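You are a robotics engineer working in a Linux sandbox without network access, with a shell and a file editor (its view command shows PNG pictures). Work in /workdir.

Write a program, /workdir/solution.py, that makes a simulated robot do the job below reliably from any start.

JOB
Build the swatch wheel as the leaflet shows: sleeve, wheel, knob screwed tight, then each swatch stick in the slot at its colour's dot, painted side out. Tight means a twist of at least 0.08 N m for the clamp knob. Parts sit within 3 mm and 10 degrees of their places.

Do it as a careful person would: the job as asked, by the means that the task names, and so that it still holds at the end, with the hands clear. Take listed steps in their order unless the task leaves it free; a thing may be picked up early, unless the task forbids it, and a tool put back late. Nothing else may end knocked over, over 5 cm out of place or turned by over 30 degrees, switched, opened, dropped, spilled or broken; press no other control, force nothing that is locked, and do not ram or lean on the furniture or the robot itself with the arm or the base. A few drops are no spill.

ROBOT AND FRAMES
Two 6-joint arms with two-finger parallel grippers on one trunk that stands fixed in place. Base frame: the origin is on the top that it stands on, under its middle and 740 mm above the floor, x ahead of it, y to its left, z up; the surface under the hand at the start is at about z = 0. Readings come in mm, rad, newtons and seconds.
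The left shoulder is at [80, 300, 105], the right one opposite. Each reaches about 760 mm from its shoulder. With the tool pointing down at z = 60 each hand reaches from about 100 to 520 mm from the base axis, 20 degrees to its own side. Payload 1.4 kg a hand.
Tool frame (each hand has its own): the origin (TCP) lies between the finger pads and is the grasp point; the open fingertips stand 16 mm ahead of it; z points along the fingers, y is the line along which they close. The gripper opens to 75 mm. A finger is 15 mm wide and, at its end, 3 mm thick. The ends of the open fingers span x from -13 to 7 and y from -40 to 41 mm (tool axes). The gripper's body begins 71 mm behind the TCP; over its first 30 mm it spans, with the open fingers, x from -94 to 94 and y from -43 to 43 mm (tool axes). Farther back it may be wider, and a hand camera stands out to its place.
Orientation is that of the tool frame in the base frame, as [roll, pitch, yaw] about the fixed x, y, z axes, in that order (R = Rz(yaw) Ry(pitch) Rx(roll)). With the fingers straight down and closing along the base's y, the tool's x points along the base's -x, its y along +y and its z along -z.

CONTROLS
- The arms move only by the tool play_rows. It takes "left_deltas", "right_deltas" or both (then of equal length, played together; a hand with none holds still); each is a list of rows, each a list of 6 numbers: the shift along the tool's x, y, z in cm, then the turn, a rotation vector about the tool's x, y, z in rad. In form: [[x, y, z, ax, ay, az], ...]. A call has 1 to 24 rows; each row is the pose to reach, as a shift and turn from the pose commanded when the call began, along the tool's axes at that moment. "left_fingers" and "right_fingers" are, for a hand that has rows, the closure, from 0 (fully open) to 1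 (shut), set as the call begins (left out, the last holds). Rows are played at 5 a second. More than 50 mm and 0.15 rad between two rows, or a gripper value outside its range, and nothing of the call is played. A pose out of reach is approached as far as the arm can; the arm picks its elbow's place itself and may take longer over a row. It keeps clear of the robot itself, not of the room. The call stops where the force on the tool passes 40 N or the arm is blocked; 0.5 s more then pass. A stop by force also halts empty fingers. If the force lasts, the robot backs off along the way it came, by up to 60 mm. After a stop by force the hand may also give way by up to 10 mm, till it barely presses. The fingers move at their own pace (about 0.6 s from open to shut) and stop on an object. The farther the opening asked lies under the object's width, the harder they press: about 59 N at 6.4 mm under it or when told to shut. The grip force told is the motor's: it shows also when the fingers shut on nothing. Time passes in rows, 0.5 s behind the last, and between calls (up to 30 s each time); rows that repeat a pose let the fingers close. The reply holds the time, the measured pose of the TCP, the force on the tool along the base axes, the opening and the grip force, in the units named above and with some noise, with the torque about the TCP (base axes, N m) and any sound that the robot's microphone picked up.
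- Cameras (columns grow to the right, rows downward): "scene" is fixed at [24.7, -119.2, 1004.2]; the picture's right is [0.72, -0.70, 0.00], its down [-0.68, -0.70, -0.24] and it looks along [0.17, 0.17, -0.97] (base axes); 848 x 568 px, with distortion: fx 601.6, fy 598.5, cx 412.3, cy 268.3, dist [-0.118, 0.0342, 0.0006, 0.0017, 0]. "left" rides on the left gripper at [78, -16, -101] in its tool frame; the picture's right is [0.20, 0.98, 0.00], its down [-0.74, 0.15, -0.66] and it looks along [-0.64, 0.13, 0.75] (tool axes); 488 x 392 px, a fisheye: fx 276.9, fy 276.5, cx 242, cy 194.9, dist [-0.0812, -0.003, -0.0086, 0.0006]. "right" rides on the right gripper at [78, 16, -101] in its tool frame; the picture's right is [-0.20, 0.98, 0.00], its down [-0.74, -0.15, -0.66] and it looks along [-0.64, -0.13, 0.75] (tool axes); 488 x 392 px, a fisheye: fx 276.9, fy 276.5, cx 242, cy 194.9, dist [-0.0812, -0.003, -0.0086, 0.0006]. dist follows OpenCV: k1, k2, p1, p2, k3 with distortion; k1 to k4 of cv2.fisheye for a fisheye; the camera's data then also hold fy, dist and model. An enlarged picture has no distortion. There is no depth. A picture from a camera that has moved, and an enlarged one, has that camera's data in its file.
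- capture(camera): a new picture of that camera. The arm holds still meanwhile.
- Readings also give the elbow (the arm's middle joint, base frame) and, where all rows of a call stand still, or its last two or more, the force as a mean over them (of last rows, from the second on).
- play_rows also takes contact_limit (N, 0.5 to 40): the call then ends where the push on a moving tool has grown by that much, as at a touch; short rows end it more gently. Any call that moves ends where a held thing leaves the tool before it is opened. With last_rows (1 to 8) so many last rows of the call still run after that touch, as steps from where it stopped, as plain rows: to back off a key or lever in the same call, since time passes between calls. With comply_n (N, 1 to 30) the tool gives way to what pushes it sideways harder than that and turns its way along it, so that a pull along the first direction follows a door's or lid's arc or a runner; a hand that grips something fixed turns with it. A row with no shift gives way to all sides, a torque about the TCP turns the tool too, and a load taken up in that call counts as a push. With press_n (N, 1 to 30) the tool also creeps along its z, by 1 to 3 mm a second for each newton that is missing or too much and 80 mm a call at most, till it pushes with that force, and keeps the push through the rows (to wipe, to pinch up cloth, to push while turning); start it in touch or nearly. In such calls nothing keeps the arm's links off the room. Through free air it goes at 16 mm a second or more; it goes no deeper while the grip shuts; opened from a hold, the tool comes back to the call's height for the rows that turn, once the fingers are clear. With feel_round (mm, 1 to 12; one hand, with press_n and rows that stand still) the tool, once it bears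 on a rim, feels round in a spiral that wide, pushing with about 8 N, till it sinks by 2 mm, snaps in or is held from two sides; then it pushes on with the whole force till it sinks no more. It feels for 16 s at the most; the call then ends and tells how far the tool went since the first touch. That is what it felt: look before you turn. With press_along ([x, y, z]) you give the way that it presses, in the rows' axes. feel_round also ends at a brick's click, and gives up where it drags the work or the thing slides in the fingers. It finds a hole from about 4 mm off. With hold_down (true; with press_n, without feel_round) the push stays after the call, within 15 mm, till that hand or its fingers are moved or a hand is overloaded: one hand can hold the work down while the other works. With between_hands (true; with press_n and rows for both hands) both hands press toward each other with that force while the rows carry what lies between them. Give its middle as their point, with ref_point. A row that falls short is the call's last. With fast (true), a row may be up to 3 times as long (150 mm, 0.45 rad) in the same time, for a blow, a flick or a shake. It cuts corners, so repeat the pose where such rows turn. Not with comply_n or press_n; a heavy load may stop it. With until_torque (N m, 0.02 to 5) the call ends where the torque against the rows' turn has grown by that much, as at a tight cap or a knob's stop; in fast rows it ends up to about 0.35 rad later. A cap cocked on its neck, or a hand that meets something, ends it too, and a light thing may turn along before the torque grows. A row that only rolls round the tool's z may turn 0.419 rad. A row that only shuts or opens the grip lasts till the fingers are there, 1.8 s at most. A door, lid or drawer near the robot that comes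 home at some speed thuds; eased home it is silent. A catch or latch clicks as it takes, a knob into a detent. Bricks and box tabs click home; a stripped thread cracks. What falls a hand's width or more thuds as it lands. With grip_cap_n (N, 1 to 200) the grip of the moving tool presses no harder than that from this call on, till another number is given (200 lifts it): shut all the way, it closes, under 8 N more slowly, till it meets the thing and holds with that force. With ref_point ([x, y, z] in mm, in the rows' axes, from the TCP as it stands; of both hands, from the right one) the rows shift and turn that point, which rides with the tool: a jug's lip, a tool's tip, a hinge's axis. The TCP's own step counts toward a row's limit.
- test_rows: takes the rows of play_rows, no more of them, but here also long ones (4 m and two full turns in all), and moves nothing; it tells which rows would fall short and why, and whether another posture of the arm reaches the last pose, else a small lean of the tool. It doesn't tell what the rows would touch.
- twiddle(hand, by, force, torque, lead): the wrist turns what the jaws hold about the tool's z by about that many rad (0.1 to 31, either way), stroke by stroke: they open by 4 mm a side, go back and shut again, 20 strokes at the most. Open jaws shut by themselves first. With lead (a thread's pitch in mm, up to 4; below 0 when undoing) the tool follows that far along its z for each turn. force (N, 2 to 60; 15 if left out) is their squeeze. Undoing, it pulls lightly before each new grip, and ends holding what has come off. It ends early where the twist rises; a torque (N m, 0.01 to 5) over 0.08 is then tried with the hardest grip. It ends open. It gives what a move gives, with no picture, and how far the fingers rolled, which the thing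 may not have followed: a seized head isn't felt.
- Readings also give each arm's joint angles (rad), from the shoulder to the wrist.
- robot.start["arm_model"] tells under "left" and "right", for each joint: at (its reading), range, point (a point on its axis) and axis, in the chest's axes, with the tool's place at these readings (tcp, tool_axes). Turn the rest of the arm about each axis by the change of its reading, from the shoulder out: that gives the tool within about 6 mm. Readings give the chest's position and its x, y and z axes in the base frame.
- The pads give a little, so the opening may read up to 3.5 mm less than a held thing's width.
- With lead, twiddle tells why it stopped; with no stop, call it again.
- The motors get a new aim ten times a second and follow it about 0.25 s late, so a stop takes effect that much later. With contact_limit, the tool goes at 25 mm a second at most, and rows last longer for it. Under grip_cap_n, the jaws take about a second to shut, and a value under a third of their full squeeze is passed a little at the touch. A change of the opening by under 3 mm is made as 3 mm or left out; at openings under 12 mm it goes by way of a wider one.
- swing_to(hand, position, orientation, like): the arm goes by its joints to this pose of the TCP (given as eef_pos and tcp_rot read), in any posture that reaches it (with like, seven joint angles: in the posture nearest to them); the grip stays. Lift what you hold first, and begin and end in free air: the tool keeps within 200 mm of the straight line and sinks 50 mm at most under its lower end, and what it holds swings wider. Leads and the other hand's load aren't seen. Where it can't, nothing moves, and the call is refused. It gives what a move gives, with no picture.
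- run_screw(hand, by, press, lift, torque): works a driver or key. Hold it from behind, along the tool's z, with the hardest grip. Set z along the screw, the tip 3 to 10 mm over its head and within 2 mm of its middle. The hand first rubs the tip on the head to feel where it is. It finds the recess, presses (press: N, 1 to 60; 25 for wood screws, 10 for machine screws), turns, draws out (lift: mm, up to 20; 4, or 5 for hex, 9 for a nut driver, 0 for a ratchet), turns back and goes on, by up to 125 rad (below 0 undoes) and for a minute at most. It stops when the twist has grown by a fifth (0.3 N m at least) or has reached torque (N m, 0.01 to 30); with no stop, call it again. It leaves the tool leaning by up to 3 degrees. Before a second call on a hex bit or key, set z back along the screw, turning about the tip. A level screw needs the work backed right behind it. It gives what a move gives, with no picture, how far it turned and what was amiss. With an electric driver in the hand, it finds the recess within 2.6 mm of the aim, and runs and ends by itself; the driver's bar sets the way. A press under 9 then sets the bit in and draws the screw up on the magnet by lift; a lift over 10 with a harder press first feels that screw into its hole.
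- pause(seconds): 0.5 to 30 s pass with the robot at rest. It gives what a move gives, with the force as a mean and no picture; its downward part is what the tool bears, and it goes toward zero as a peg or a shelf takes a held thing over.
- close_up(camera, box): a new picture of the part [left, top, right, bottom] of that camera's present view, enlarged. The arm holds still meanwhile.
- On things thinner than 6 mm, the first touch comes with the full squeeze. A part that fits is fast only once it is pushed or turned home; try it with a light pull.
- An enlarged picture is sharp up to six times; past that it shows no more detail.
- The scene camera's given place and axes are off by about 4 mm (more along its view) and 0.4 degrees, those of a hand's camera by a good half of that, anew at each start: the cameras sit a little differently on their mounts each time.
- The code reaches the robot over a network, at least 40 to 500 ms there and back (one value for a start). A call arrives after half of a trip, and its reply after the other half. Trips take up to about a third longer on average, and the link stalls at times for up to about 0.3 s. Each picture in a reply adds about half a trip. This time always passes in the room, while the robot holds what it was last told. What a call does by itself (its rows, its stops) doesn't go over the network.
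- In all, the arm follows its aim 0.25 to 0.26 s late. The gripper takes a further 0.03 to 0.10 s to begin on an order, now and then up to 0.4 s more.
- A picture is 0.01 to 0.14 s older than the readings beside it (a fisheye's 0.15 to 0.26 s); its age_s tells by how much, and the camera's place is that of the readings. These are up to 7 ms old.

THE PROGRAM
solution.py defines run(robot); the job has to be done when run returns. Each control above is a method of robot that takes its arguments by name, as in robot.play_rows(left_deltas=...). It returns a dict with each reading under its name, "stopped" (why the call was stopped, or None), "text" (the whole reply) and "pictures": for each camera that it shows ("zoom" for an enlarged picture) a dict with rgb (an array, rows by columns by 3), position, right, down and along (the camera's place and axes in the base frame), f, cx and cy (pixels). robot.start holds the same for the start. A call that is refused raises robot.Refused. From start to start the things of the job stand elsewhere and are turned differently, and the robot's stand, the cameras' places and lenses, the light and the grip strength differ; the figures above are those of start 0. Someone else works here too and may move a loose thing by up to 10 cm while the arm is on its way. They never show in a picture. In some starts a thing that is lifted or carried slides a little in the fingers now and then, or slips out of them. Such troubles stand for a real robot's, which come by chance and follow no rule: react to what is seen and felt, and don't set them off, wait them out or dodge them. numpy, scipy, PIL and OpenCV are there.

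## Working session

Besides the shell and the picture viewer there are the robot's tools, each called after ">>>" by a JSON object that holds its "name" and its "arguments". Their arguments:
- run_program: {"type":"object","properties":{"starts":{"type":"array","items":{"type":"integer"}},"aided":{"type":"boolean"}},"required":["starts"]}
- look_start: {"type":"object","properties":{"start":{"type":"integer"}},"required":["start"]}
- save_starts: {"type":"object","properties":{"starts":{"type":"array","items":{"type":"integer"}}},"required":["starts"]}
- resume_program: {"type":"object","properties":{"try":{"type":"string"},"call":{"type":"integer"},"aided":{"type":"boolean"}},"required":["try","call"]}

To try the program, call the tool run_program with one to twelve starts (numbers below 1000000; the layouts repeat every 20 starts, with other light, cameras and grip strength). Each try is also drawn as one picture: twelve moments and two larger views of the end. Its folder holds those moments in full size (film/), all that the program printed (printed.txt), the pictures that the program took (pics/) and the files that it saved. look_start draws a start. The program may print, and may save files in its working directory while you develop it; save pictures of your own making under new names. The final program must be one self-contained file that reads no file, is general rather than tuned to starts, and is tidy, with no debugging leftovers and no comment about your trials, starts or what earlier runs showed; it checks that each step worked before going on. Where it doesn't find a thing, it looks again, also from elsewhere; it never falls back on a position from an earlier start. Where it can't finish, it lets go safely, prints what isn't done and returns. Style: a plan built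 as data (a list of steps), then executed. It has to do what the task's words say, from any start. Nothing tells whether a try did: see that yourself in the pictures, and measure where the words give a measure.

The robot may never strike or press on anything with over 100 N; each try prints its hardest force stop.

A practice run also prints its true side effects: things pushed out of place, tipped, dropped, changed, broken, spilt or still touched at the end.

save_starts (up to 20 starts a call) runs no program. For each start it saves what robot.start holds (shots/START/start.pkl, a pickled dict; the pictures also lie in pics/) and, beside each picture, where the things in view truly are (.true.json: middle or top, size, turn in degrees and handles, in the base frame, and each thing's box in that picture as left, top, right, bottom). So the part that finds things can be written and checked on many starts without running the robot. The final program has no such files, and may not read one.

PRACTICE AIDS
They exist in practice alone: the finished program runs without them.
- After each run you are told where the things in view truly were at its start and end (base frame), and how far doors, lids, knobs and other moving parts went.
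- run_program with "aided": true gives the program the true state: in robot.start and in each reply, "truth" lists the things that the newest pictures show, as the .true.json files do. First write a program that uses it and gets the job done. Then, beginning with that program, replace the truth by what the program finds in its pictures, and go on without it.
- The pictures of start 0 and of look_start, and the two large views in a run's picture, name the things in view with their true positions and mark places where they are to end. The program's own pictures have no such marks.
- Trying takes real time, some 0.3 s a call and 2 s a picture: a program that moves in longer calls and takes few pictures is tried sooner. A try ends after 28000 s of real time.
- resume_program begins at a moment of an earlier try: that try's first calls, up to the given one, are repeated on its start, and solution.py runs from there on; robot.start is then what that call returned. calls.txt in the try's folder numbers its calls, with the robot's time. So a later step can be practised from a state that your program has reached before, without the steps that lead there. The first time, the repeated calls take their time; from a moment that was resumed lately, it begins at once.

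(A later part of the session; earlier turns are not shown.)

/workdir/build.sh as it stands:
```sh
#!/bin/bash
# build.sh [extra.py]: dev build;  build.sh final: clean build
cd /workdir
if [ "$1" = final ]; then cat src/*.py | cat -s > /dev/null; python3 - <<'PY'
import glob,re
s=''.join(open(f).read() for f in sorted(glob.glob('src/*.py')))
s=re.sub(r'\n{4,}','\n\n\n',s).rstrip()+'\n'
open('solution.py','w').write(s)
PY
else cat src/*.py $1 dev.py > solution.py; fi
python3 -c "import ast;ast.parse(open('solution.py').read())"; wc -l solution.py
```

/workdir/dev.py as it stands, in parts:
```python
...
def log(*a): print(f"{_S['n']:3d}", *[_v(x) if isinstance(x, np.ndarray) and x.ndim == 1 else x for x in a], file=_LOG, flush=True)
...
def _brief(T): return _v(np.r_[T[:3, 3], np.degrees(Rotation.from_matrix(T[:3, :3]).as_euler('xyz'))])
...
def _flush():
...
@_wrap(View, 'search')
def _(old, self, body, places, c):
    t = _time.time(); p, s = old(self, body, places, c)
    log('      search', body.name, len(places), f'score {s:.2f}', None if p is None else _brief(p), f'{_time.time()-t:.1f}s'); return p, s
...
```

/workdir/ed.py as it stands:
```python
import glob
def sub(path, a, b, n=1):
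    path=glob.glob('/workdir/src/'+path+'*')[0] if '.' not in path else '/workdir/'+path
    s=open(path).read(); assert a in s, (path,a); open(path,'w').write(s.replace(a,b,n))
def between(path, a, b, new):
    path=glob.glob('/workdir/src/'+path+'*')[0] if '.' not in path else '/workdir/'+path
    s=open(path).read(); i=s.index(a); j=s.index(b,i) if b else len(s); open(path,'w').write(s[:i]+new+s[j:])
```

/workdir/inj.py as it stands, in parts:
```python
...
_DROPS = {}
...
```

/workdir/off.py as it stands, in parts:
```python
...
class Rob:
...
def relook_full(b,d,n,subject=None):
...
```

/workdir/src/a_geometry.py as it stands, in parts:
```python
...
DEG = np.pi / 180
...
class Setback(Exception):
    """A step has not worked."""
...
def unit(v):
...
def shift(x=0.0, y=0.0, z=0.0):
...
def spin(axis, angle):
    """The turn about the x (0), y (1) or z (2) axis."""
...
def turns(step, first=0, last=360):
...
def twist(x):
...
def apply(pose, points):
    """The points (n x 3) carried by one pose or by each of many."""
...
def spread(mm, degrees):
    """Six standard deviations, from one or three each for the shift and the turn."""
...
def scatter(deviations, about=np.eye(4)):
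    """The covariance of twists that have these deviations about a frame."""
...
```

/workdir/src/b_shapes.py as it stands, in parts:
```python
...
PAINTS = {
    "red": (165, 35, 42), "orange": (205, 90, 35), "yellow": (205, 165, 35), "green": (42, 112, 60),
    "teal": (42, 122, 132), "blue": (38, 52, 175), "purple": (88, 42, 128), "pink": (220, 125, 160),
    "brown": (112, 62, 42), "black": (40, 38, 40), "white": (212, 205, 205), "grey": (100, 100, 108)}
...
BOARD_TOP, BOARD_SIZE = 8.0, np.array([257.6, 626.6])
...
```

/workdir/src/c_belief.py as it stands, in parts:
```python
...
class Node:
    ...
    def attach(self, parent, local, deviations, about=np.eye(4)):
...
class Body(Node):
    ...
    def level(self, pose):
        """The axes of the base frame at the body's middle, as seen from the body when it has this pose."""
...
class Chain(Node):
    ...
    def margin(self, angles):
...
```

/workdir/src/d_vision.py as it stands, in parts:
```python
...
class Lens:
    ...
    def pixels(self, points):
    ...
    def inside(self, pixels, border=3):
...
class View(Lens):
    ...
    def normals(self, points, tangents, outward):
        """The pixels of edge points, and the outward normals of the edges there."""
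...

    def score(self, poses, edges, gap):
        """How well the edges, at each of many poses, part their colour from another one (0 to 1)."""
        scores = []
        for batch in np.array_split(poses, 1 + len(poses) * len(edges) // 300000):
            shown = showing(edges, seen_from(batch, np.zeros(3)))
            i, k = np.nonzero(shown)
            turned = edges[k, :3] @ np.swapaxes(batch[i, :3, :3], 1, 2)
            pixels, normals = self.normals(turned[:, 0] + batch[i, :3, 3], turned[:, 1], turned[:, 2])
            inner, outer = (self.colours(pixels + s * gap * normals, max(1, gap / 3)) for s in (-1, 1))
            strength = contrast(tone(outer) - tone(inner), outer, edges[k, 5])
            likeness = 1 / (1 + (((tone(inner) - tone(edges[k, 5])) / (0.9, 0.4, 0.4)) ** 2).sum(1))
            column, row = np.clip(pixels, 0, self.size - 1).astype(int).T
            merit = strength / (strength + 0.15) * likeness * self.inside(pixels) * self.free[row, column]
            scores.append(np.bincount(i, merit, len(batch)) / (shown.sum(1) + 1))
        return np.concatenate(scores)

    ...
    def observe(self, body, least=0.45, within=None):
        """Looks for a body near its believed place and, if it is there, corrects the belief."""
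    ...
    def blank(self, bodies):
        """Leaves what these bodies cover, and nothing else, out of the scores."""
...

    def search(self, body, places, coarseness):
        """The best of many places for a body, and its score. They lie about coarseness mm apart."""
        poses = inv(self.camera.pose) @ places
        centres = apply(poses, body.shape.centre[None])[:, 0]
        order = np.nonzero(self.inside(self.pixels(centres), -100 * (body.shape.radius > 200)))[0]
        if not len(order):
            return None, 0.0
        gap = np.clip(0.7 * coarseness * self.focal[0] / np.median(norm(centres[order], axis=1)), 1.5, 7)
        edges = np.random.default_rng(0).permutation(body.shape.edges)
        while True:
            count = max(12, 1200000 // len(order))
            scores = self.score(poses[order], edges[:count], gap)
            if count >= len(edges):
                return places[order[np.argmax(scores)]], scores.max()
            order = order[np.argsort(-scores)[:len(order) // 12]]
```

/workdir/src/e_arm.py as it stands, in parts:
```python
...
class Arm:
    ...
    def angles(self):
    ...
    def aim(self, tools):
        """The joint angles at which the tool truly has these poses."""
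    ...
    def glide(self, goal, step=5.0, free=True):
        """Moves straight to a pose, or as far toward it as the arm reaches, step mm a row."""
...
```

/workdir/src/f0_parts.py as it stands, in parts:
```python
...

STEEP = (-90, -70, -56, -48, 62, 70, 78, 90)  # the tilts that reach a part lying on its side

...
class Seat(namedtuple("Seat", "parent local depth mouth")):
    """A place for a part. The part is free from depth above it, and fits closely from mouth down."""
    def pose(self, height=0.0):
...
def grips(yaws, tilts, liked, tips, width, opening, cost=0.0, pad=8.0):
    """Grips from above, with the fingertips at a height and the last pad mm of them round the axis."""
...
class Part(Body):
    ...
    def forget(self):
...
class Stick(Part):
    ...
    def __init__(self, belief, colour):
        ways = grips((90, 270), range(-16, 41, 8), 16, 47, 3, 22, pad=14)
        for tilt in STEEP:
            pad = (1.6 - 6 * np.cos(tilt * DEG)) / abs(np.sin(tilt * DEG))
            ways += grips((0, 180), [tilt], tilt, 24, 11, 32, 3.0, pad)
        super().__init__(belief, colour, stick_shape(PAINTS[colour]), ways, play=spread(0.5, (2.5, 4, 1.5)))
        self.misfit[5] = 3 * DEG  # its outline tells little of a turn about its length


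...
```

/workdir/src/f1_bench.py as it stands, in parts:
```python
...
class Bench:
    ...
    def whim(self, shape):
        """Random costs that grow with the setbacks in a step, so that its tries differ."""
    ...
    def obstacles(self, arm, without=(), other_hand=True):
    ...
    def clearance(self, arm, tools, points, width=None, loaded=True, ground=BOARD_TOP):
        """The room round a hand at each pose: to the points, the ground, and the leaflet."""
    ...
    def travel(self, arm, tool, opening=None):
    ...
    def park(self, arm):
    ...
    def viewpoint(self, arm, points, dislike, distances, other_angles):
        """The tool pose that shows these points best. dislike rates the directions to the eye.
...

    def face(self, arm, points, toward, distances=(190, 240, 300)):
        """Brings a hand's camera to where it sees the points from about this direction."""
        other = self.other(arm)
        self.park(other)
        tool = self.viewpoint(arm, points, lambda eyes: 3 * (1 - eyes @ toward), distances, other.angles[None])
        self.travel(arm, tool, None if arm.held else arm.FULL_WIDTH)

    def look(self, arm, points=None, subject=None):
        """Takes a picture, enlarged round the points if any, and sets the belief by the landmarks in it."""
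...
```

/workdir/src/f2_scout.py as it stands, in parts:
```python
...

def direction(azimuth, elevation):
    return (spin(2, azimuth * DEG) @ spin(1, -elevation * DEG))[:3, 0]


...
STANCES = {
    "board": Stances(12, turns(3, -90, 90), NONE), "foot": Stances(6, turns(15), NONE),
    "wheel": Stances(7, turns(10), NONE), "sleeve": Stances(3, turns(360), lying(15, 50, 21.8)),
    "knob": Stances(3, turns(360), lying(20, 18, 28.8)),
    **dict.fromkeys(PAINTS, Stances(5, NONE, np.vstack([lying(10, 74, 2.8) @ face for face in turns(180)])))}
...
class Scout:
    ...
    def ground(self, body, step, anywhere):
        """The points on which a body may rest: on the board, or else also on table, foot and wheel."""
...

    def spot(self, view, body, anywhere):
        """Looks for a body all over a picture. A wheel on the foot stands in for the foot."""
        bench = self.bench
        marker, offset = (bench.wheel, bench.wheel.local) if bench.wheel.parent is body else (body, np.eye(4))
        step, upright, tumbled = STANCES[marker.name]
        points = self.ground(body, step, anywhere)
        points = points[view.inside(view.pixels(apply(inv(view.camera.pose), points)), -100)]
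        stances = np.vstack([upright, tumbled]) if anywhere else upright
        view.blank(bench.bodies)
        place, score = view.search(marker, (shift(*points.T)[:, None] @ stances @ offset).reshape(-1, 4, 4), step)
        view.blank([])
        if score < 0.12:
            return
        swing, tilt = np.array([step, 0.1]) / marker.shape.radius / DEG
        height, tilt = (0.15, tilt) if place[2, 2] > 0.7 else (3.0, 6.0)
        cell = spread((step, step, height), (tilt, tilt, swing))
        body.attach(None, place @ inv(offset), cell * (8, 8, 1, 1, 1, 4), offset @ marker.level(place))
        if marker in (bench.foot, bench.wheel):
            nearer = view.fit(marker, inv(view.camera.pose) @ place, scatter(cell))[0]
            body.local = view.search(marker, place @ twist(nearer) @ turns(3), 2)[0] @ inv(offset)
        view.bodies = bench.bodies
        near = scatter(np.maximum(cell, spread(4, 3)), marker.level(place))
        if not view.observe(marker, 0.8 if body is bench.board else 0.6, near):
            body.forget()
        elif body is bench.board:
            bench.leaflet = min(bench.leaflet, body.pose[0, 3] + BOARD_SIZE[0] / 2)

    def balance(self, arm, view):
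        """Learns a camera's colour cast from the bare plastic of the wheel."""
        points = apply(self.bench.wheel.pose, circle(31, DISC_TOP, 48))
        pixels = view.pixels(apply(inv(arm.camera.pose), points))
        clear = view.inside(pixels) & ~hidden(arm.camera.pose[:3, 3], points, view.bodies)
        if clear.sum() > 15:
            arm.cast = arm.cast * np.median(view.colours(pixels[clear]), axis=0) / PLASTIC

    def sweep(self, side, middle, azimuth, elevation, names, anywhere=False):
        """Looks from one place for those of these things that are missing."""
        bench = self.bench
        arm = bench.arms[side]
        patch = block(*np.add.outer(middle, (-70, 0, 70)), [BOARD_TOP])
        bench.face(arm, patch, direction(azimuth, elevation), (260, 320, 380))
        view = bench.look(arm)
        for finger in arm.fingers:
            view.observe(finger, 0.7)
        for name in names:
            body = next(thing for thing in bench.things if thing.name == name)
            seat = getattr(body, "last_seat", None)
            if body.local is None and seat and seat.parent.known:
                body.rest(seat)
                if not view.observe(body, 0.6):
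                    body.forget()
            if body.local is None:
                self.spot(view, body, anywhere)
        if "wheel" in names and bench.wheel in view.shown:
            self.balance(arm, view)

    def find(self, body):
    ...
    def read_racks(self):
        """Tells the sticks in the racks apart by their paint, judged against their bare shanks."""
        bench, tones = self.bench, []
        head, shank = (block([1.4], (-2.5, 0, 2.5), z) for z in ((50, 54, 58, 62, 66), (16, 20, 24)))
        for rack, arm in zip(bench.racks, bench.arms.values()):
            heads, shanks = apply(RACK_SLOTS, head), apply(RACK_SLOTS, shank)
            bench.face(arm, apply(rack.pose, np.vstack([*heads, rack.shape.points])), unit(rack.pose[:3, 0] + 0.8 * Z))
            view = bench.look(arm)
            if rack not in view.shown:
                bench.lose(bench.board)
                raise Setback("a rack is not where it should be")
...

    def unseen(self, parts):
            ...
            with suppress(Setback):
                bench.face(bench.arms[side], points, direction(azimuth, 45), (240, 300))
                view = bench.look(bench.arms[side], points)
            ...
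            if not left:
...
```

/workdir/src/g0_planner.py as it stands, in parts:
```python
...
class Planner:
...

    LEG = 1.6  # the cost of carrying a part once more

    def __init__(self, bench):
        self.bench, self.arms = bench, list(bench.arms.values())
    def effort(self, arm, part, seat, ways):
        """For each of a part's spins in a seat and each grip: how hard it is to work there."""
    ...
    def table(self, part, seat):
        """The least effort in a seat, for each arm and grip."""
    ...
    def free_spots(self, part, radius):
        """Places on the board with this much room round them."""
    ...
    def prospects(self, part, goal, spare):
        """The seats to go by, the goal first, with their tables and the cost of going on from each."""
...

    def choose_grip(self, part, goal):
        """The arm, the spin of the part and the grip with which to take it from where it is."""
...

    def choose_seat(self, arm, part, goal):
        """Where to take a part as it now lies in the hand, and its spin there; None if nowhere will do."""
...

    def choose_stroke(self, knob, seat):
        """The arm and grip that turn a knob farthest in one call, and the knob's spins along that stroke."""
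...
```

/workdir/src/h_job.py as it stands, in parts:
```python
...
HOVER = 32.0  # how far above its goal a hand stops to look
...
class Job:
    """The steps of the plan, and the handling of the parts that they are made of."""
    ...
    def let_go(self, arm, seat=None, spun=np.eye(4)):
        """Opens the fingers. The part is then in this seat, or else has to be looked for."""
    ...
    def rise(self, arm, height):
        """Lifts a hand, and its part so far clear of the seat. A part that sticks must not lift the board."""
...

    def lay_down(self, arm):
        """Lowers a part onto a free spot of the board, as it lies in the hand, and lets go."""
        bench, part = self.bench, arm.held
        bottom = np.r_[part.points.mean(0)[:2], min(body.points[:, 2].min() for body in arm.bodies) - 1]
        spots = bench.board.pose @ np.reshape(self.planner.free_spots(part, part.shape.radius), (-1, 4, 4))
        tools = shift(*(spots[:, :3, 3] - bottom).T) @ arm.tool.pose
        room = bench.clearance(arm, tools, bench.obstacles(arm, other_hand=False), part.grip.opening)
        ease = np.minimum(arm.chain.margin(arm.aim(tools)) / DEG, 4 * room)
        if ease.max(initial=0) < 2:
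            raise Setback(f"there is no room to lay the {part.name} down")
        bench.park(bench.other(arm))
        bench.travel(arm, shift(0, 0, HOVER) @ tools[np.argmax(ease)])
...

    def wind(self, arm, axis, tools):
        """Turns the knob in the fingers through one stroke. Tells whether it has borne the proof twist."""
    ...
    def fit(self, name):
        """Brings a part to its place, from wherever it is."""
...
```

View /workdir/tmp/cover_grey.png

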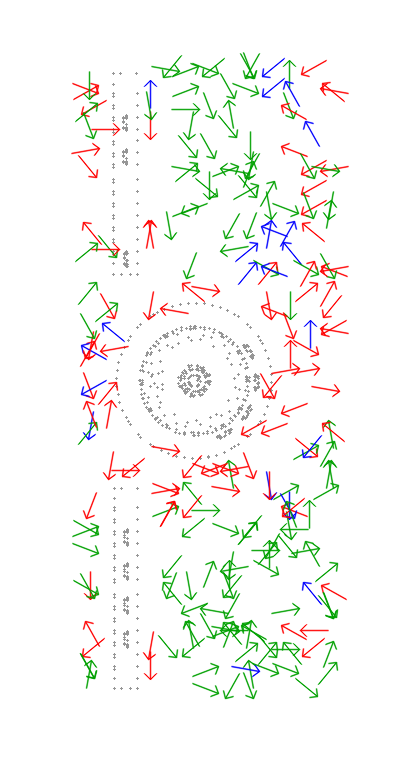

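```bash
cd /workdir && python3 - <<'E'
from ed import *
sub('f0','''[tilt], tilt, 24, 11, 32, 3.0, pad)''','''[tilt], tilt, 24, 11, 24, 3.0, pad) + grips((0, 180), [tilt], tilt, 3, 11, 24, 9.0, pad)''')
sub('f0','''STEEP = (-90, -70, -56, -48, 62, 70, 78, 90)''','''STEEP = (-110, -90, -70, -56, -48, 62, 70, 78, 90, 110, 125)''')
E
python3 tmp/cover.py 330 grey | tail -1;  python3 tmp/cover.py 560 red | tail -1; python3 tmp/cover.py 30 sleeve | tail -14;  python3 tmp/cover.py 80 knob | tail -14
```

```text
Counter({'direct': 142, 'relay': 60, 'none': 51})
Counter({'direct': 130, 'relay': 80, 'none': 41})
0.9306552410125732
110 1.0 [inf inf]
90 1.0 [inf inf]
70 1.0 [inf inf]
56 1.0 [5.53 5.61]
48 1.0 [4.92 5.  ]
62 -1.0 [2.77 2.81]
70 -1.0 [inf inf]
78 -1.0 [inf inf]
90 -1.0 [inf inf]
110 -1.0 [inf inf]
125 -1.0 [inf inf]
Counter({'direct': 132, 'relay': 51, 'none': 23})
1.4124093055725098
110 1.0 [inf inf]
90 1.0 [inf inf]
70 1.0 [inf inf]
56 1.0 [4.81 4.75]
48 1.0 [3.99 4.05]
62 -1.0 [3.4  3.45]
70 -1.0 [3.77 3.81]
78 -1.0 [4.19 4.22]
90 -1.0 [4.92 4.93]
110 -1.0 [inf inf]
125 -1.0 [inf inf]
Counter({'direct': 156, 'relay': 64, 'none': 52})
```

```bash
cd /workdir && python3 - <<'E'
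from ed import *
between('g0','''    def choose_grip(''','''    def choose_seat(''','''    def onward(self, part, goal, spare):
        """For each arm and grip, the cost of bringing a part that is held so to its goal."""
        _, tables, values = self.prospects(part, goal, spare)
        return (tables + values[:, None, None]).min(0)

    def choose_grip(self, part, goal):
        """The arm, the spin of the part and the grip with which to take it from where it is."""
        here = part.seat if part.sunk else Seat(part, np.eye(4), 0.0, 0.0)
        efforts = np.array([self.effort(arm, part, here, part.grips) for arm in self.arms])
        efforts += self.bench.whim(efforts.shape)
        costs = efforts + self.onward(part, goal, False)[:, None]
        if costs.min() > 1.8 * self.LEG:
            relays = np.array([self.RELAY + grip.cost for grip in part.grips]) + (np.inf if part.sunk else 0)
            costs = efforts + np.minimum(self.onward(part, goal, True), relays)[:, None]
        if not np.isfinite(costs.min()):
            raise Setback(f"no grip on the {part.name} leads to its place")
        arm, turn, grip = np.unravel_index(np.argmin(costs), costs.shape)
        return self.arms[arm], part.spins[turn], part.grips[grip]

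''')
sub('g0','''    def choose_stroke(''','''    def choose_spot(self, arm, part, goal):
        """The tool pose that lays a part on the board as it is tilted in the hand, handy to take up again."""
        bench = self.bench
        bottom = np.r_[part.points.mean(0)[:2], min(body.points[:, 2].min() for body in arm.bodies) - 1]
        spots = bench.board.pose @ np.reshape(self.free_spots(part, part.shape.radius), (-1, 1, 4, 4))
        tools = (spots @ turns(30) @ shift(*-bottom) @ arm.tool.pose).reshape(-1, 4, 4)
        room = bench.clearance(arm, tools, bench.obstacles(arm, other_hand=False), part.grip.opening)
        ease = np.minimum(arm.chain.margin(arm.aim(tools)) / DEG, 4 * room)
        if ease.max(initial=0) < 2:
            raise Setback(f"there is no room to lay the {part.name} down")
        tools = bench.random.permutation(tools[ease > ease.max() / 2])[:60]
        seats = [Seat(bench.board, local, 0.0, 0.0) for local in inv(bench.board.pose) @ tools @ part.local]
        costs = np.array([self.table(part, seat) for seat in seats]) + self.onward(part, goal, True)
        return tools[np.argmin(costs.min((1, 2)))]

    def choose_stroke(''')
sub('g0','''    LEG = 1.6  # the cost of carrying a part once more
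''','''    LEG = 1.6  # the cost of carrying a part once more
    RELAY = 15.0  # the cost of laying it down elsewhere and finding it anew
''')
between('h_','''    def lay_down(''','''    def wind(''','''    def lay_down(self, arm):
        """Lowers a part onto a free spot of the board, as it is tilted in the hand, and lets go."""
        bench = self.bench
        tool = self.planner.choose_spot(arm, arm.held, self.goals[arm.held.name])
        bench.park(bench.other(arm))
        bench.travel(arm, shift(0, 0, HOVER) @ tool)
        arm.glide(tool, 4, free=False)
        self.let_go(arm)
        self.rise(arm, HOVER + 25)

''')
between('f2','''    def spot(''','''    def balance(''','''    def spot(self, view, body, anywhere):
        """Looks for a body all over a picture. A wheel on the foot stands in for the foot."""
        bench = self.bench
        marker, offset = (bench.wheel, bench.wheel.local) if bench.wheel.parent is body else (body, np.eye(4))
        step, upright, tumbled = STANCES[marker.name]
        points = self.ground(body, step, anywhere)
        seen = apply(inv(view.camera.pose), points)
        points = points[view.inside(view.pixels(seen), -100) & (norm(seen, axis=1) < (420 if anywhere else np.inf))]
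        stances = np.vstack([upright, tumbled]) if anywhere else upright
        places = (shift(*points.T)[:, None] @ stances @ offset).reshape(-1, 4, 4)
        for _ in range(4 if anywhere else 1):
            view.blank(bench.bodies)
            place, score = view.search(marker, places, step)
            view.blank([])
            if score < 0.12 or self.verify(view, body, marker, place, offset):
                return
            places = places[norm((places - place)[:, :3, 3], axis=1) > 45]

    def verify(self, view, body, marker, place, offset):
        """Takes a body to be where the search has put its marker, if the marker's edges fit there."""
        bench, step = self.bench, STANCES[marker.name].step
        swing, tilt = np.array([step, 0.1]) / marker.shape.radius / DEG
        height, tilt = (0.15, tilt) if place[2, 2] > 0.7 else (4.0, 8.0)
        cell = spread((step, step, height), (tilt, tilt, swing))
        body.attach(None, place @ inv(offset), cell * (8, 8, 1, 1, 1, 4), offset @ marker.level(place))
        if marker in (bench.foot, bench.wheel):
            nearer = view.fit(marker, inv(view.camera.pose) @ place, scatter(cell))[0]
            body.local = view.search(marker, place @ twist(nearer) @ turns(3), 2)[0] @ inv(offset)
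        view.bodies = bench.bodies
        near = scatter(np.maximum(cell, spread(4, 3)), marker.level(place))
        if not view.observe(marker, 0.8 if body in (bench.board, *bench.sticks) else 0.6, near):
            body.forget()
        elif body is bench.board:
            bench.leaflet = min(bench.leaflet, body.pose[0, 3] + BOARD_SIZE[0] / 2)
        return body.known

    def confirm(self, arm, part):
        """Looks at a part that has been found lying about once more, enlarged and from another side."""
        sight = unit((arm.camera.pose - part.pose)[:3, 3])
        with suppress(Setback):
            self.bench.face(arm, part.points, lambda eyes: 8 * (eyes @ sight - 0.75) ** 2 + 1 - eyes[:, 2])
        if not self.bench.look(arm, part.points, part).observe(part, 0.6):
            part.forget()

''')
sub('f2','''                self.spot(view, body, anywhere)
''','''                self.spot(view, body, anywhere)
                if anywhere and body.known:
                    self.confirm(arm, body)
''')
sub('f1','''    def face(self, arm, points, toward, distances=(190, 240, 300)):
        """Brings a hand's camera to where it sees the points from about this direction."""
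        other = self.other(arm)
        self.park(other)
        tool = self.viewpoint(arm, points, lambda eyes: 3 * (1 - eyes @ toward), distances, other.angles[None])
''','''    def face(self, arm, points, dislike, distances=(190, 240, 300)):
        """Brings a hand's camera to where it sees the points, with the other hand out of the way."""
        other = self.other(arm)
        self.park(other)
        tool = self.viewpoint(arm, points, dislike, distances, other.angles[None])
''')
sub('f2','''def direction(azimuth, elevation):
    return (spin(2, azimuth * DEG) @ spin(1, -elevation * DEG))[:3, 0]
''','''def from_about(azimuth, elevation):
    """A dislike for the directions to the eye that stray from this one."""
    toward = (spin(2, azimuth * DEG) @ spin(1, -elevation * DEG))[:3, 0]
    return lambda eyes: 3 * (1 - eyes @ toward)
''')
sub('f2','''patch, direction(azimuth, elevation),''','''patch, from_about(azimuth, elevation),''')
sub('f2','''points, direction(azimuth, 45),''','''points, from_about(azimuth, 45),''')
sub('f2','''            bench.face(arm, apply(rack.pose, np.vstack([*heads, rack.shape.points])), unit(rack.pose[:3, 0] + 0.8 * Z))
''','''            front = np.arctan2(rack.pose[1, 0], rack.pose[0, 0]) / DEG
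            bench.face(arm, apply(rack.pose, np.vstack([*heads, rack.shape.points])), from_about(front, 39))
''')
sub('f2','''        if "wheel" in names and bench.wheel in view.shown:''','''        if "wheel" in names and bench.wheel in view.shown and not anywhere:''')
E
cat > tmp/srch.py <<'E'
exec(open('/workdir/off.py').read())
d='/workdir/runs/'+sys.argv[1]; job=Job(Rob('/workdir/runs/018_start'+d.split('start')[1])); b=job.bench
name=sys.argv[2]
for n in map(int,sys.argv[3:]):
    a,v,p=relook_full(b,d,n); part=b.parts[name]; part.forget(); t=time.time()
    job.scout.spot(v,part,True); print(n, _brief(part.pose) if part.known else None, round(time.time()-t,1))
_flush()
E
python3 tmp/srch.py 020_start30 purple 239 241 244 269 271 278; grep -E "search|purple" tmp/log.txt | cut -c1-120
```

```text
239 None 13.3
241 None 11.4
244 [265.6 -157.6 8.7 -67.3 88.4 -106.5] 2.6
269 None 12.0
271 None 11.6
278 [372.7 138.5 11.3 109.7 87.6 -74.9] 2.5
239       search purple 346104 score 0.41 [195.0 83.0 1.4 -90.0 90.0 0.0] 3.2s
239    FAIL purple n126 s0.82 x12 [-0.2 -6.9 2.0 1.0 3.5 28.9]
239       search purple 332752 score 0.41 [195.0 132.0 1.4 90.0 90.0 0.0] 3.0s
239    FAIL purple n126 s0.56 x1 [-2.0 5.1 -10.9 1.0 4.4 -8.2]
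239       search purple 329190 score 0.38 [195.0 33.0 1.4 -90.0 90.0 0.0] 3.1s
239    FAIL purple n126 s0.72 x4 [-2.8 -3.1 4.9 2.8 7.0 16.0]
239       search purple 319478 score 0.34 [402.0 -295.0 1.4 -180.0 90.0 0.0] 2.8s
239    FAIL purple n127 s0.46 x2 [-5.4 -1.8 4.5 -4.9 8.3 -6.1]
241       search purple 321912 score 0.41 [195.0 -103.0 1.4 90.0 90.0 0.0] 2.7s
241    FAIL purple n127 s0.42 x4 [-9.1 -1.7 3.6 -2.7 13.6 -8.0]
241       search purple 309522 score 0.40 [195.0 -167.0 1.4 -90.0 90.0 0.0] 2.8s
241    FAIL purple n127 s0.44 x2 [1.2 -0.5 1.3 -2.1 -0.8 11.0]
241       search purple 300156 score 0.37 [462.0 -290.0 1.4 -180.0 90.0 0.0] 2.3s
241    FAIL purple n126 s0.57 x9 [0.7 -2.1 -4.2 -2.2 2.2 25.2]
241       search purple 294236 score 0.37 [388.0 -290.0 1.4 0.0 90.0 0.0] 2.5s
241    FAIL purple n127 s0.56 x5 [0.8 0.7 3.2 0.4 3.2 17.4]
244       search purple 487800 score 0.50 [266.7 -156.2 9.6 40.0 90.0 0.0] 2.3s
244    ok purple n127 s0.98 x0 [1.0 -1.8 0.1 -0.7 -0.6 -1.7]
269       search purple 392688 score 0.37 [195.0 222.0 1.4 90.0 90.0 0.0] 2.7s
269    FAIL purple n126 s0.45 x1 [-6.0 -3.7 0.8 -4.4 8.7 -4.1]
269       search purple 390290 score 0.37 [195.0 148.0 1.4 -90.0 90.0 0.0] 2.7s
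269    FAIL purple n127 s0.46 x2 [3.3 -0.9 0.1 -4.4 -4.9 9.7]
269       search purple 379664 score 0.37 [195.0 98.0 1.4 -90.0 90.0 0.0] 2.7s
269    FAIL purple n127 s0.44 x2 [1.1 -0.2 7.4 -2.6 -0.9 12.1]
269       search purple 369932 score 0.35 [195.0 48.0 1.4 -90.0 90.0 0.0] 2.7s
269    FAIL purple n127 s0.38 x1 [1.4 1.3 0.9 -0.9 -4.5 -6.6]
271       search purple 461736 score 0.36 [195.0 108.0 1.4 -90.0 90.0 0.0] 2.7s
271    FAIL purple n127 s0.47 x4 [2.7 0.5 6.5 -0.6 -2.2 -16.7]
271       search purple 447662 score 0.35 [195.0 222.0 1.4 90.0 90.0 0.0] 2.7s
271    FAIL purple n125 s0.43 x3 [-1.1 -0.0 5.7 2.9 2.6 13.9]
271       search purple 445698 score 0.35 [195.0 172.0 1.4 90.0 90.0 0.0] 2.6s
271    FAIL purple n126 s0.45 x9 [-9.2 0.4 2.6 5.1 14.5 20.0]
271       search purple 441502 score 0.34 [195.0 62.0 1.4 90.0 90.0 0.0] 2.4s
271    FAIL purple n126 s0.45 x9 [3.1 -0.3 -0.4 -0.4 -1.7 25.2]
278       search purple 359352 score 0.33 [376.4 133.6 9.6 -170.0 90.0 0.0] 2.2s
278    ok purple n127 s0.97 x0 [-1.8 -4.3 4.6 -5.4 0.9 2.6]
```

```bash
cd /workdir && python3 - <<'E'
from ed import *
sub('d_','''    def score(self, poses, edges, gap):
        """How well the edges, at each of many poses, part their colour from another one (0 to 1)."""
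''','''    def score(self, poses, edges, gap, whole=False):
        """How well the edges, at each of many poses, part their colour from another one (0 to 1).

        For a whole outline, an edge counts only as far as one that faces the other way is there too.
        """
''')
sub('d_','''            scores.append(np.bincount(i, merit, len(batch)) / (shown.sum(1) + 1))
''','''            total, *lopsided = (np.bincount(i, merit * weight, len(batch)) for weight in (1, *normals.T))
            scores.append((total - whole * np.hypot(*lopsided)) / (shown.sum(1) + 1))
''')
sub('d_','''    def search(self, body, places, coarseness):''','''    def search(self, body, places, coarseness, whole=False):''')
sub('d_','''self.score(poses[order], edges[:count], gap)''','''self.score(poses[order], edges[:count], gap, whole)''')
sub('f2','''view.search(marker, places, step)''','''view.search(marker, places, step, anywhere)''')
sub('dev.py','''def _(old, self, body, places, c):
    t = _time.time(); p, s = old(self, body, places, c)''','''def _(old, self, body, places, *c):
    t = _time.time(); p, s = old(self, body, places, *c)''')
E
python3 tmp/srch.py 020_start30 purple 239 241 244 269 271 278; grep -E "search|purple" tmp/log.txt | cut -c1-100 | grep -v "^2[67]"
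```

```text
239 [273.9 -165.1 16.2 151.3 75.5 117.1] 14.1
241 [269.5 -154.2 6.5 82.3 79.5 41.2] 3.2
244 [265.6 -157.6 8.7 -67.3 88.4 -106.5] 3.0
269 None 12.0
271 None 12.2
278 [372.7 138.5 11.3 109.7 87.6 -74.9] 2.8
239       search purple 346104 score 0.35 [201.4 141.4 1.4 100.0 90.0 0.0] 3.3s
239    FAIL purple n126 s0.57 x2 [0.3 -0.7 0.3 -8.5 1.7 -12.0]
239       search purple 340052 score 0.32 [201.4 91.4 1.4 100.0 90.0 0.0] 3.2s
239    FAIL purple n128 s0.72 x11 [6.8 -0.3 -4.2 -5.5 -7.6 -27.4]
239       search purple 330626 score 0.26 [416.4 -296.4 1.4 -170.0 90.0 0.0] 3.1s
239    FAIL purple n127 s0.46 x2 [-2.9 -2.2 -4.8 -12.9 4.2 -9.8]
239       search purple 327642 score 0.26 [281.7 -166.2 9.6 40.0 90.0 0.0] 3.3s
239    ok purple n115 s0.89 x4 [-6.3 -4.0 -6.6 -5.8 13.1 7.2]
241       search purple 321912 score 0.34 [266.7 -156.2 9.6 40.0 90.0 0.0] 2.8s
241    ok purple n127 s0.89 x2 [3.4 3.6 0.9 1.1 -1.5 11.9]
244       search purple 487800 score 0.48 [266.7 -156.2 9.6 40.0 90.0 0.0] 2.6s
244    ok purple n127 s0.98 x0 [1.0 -1.8 0.1 -0.7 -0.6 -1.7]
```

```bash
cd /workdir && cat inj.py > tmp/inj2.py && cat >> tmp/inj2.py <<'E'
_plain = run
def run(robot):
    r = np.random.default_rng(int(abs(robot.start['left_eef_pos'][0] * 1000 + robot.start['right_eef_pos'][1] * 77)))
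    for name, f in zip(r.choice(list(PAINTS), 2, replace=False), (r.uniform(0.2, 0.35), r.uniform(0.3, 0.9))): _DROPS[str(name)] = f
    _DROPS[str(r.choice(['sleeve', 'knob']))] = r.uniform(0.2, 0.5)
    log('DROPS', _DROPS); _plain(robot)
E
./build.sh tmp/inj2.py && timeout 300 python3 -c "
import subprocess
" ; ./build.sh && python3 mock.py 0 | tail -3; ./build.sh tmp/inj2.py
```

```text
2022 solution.py
1997 solution.py
The swatch wheel is built.
2022 solution.py
```

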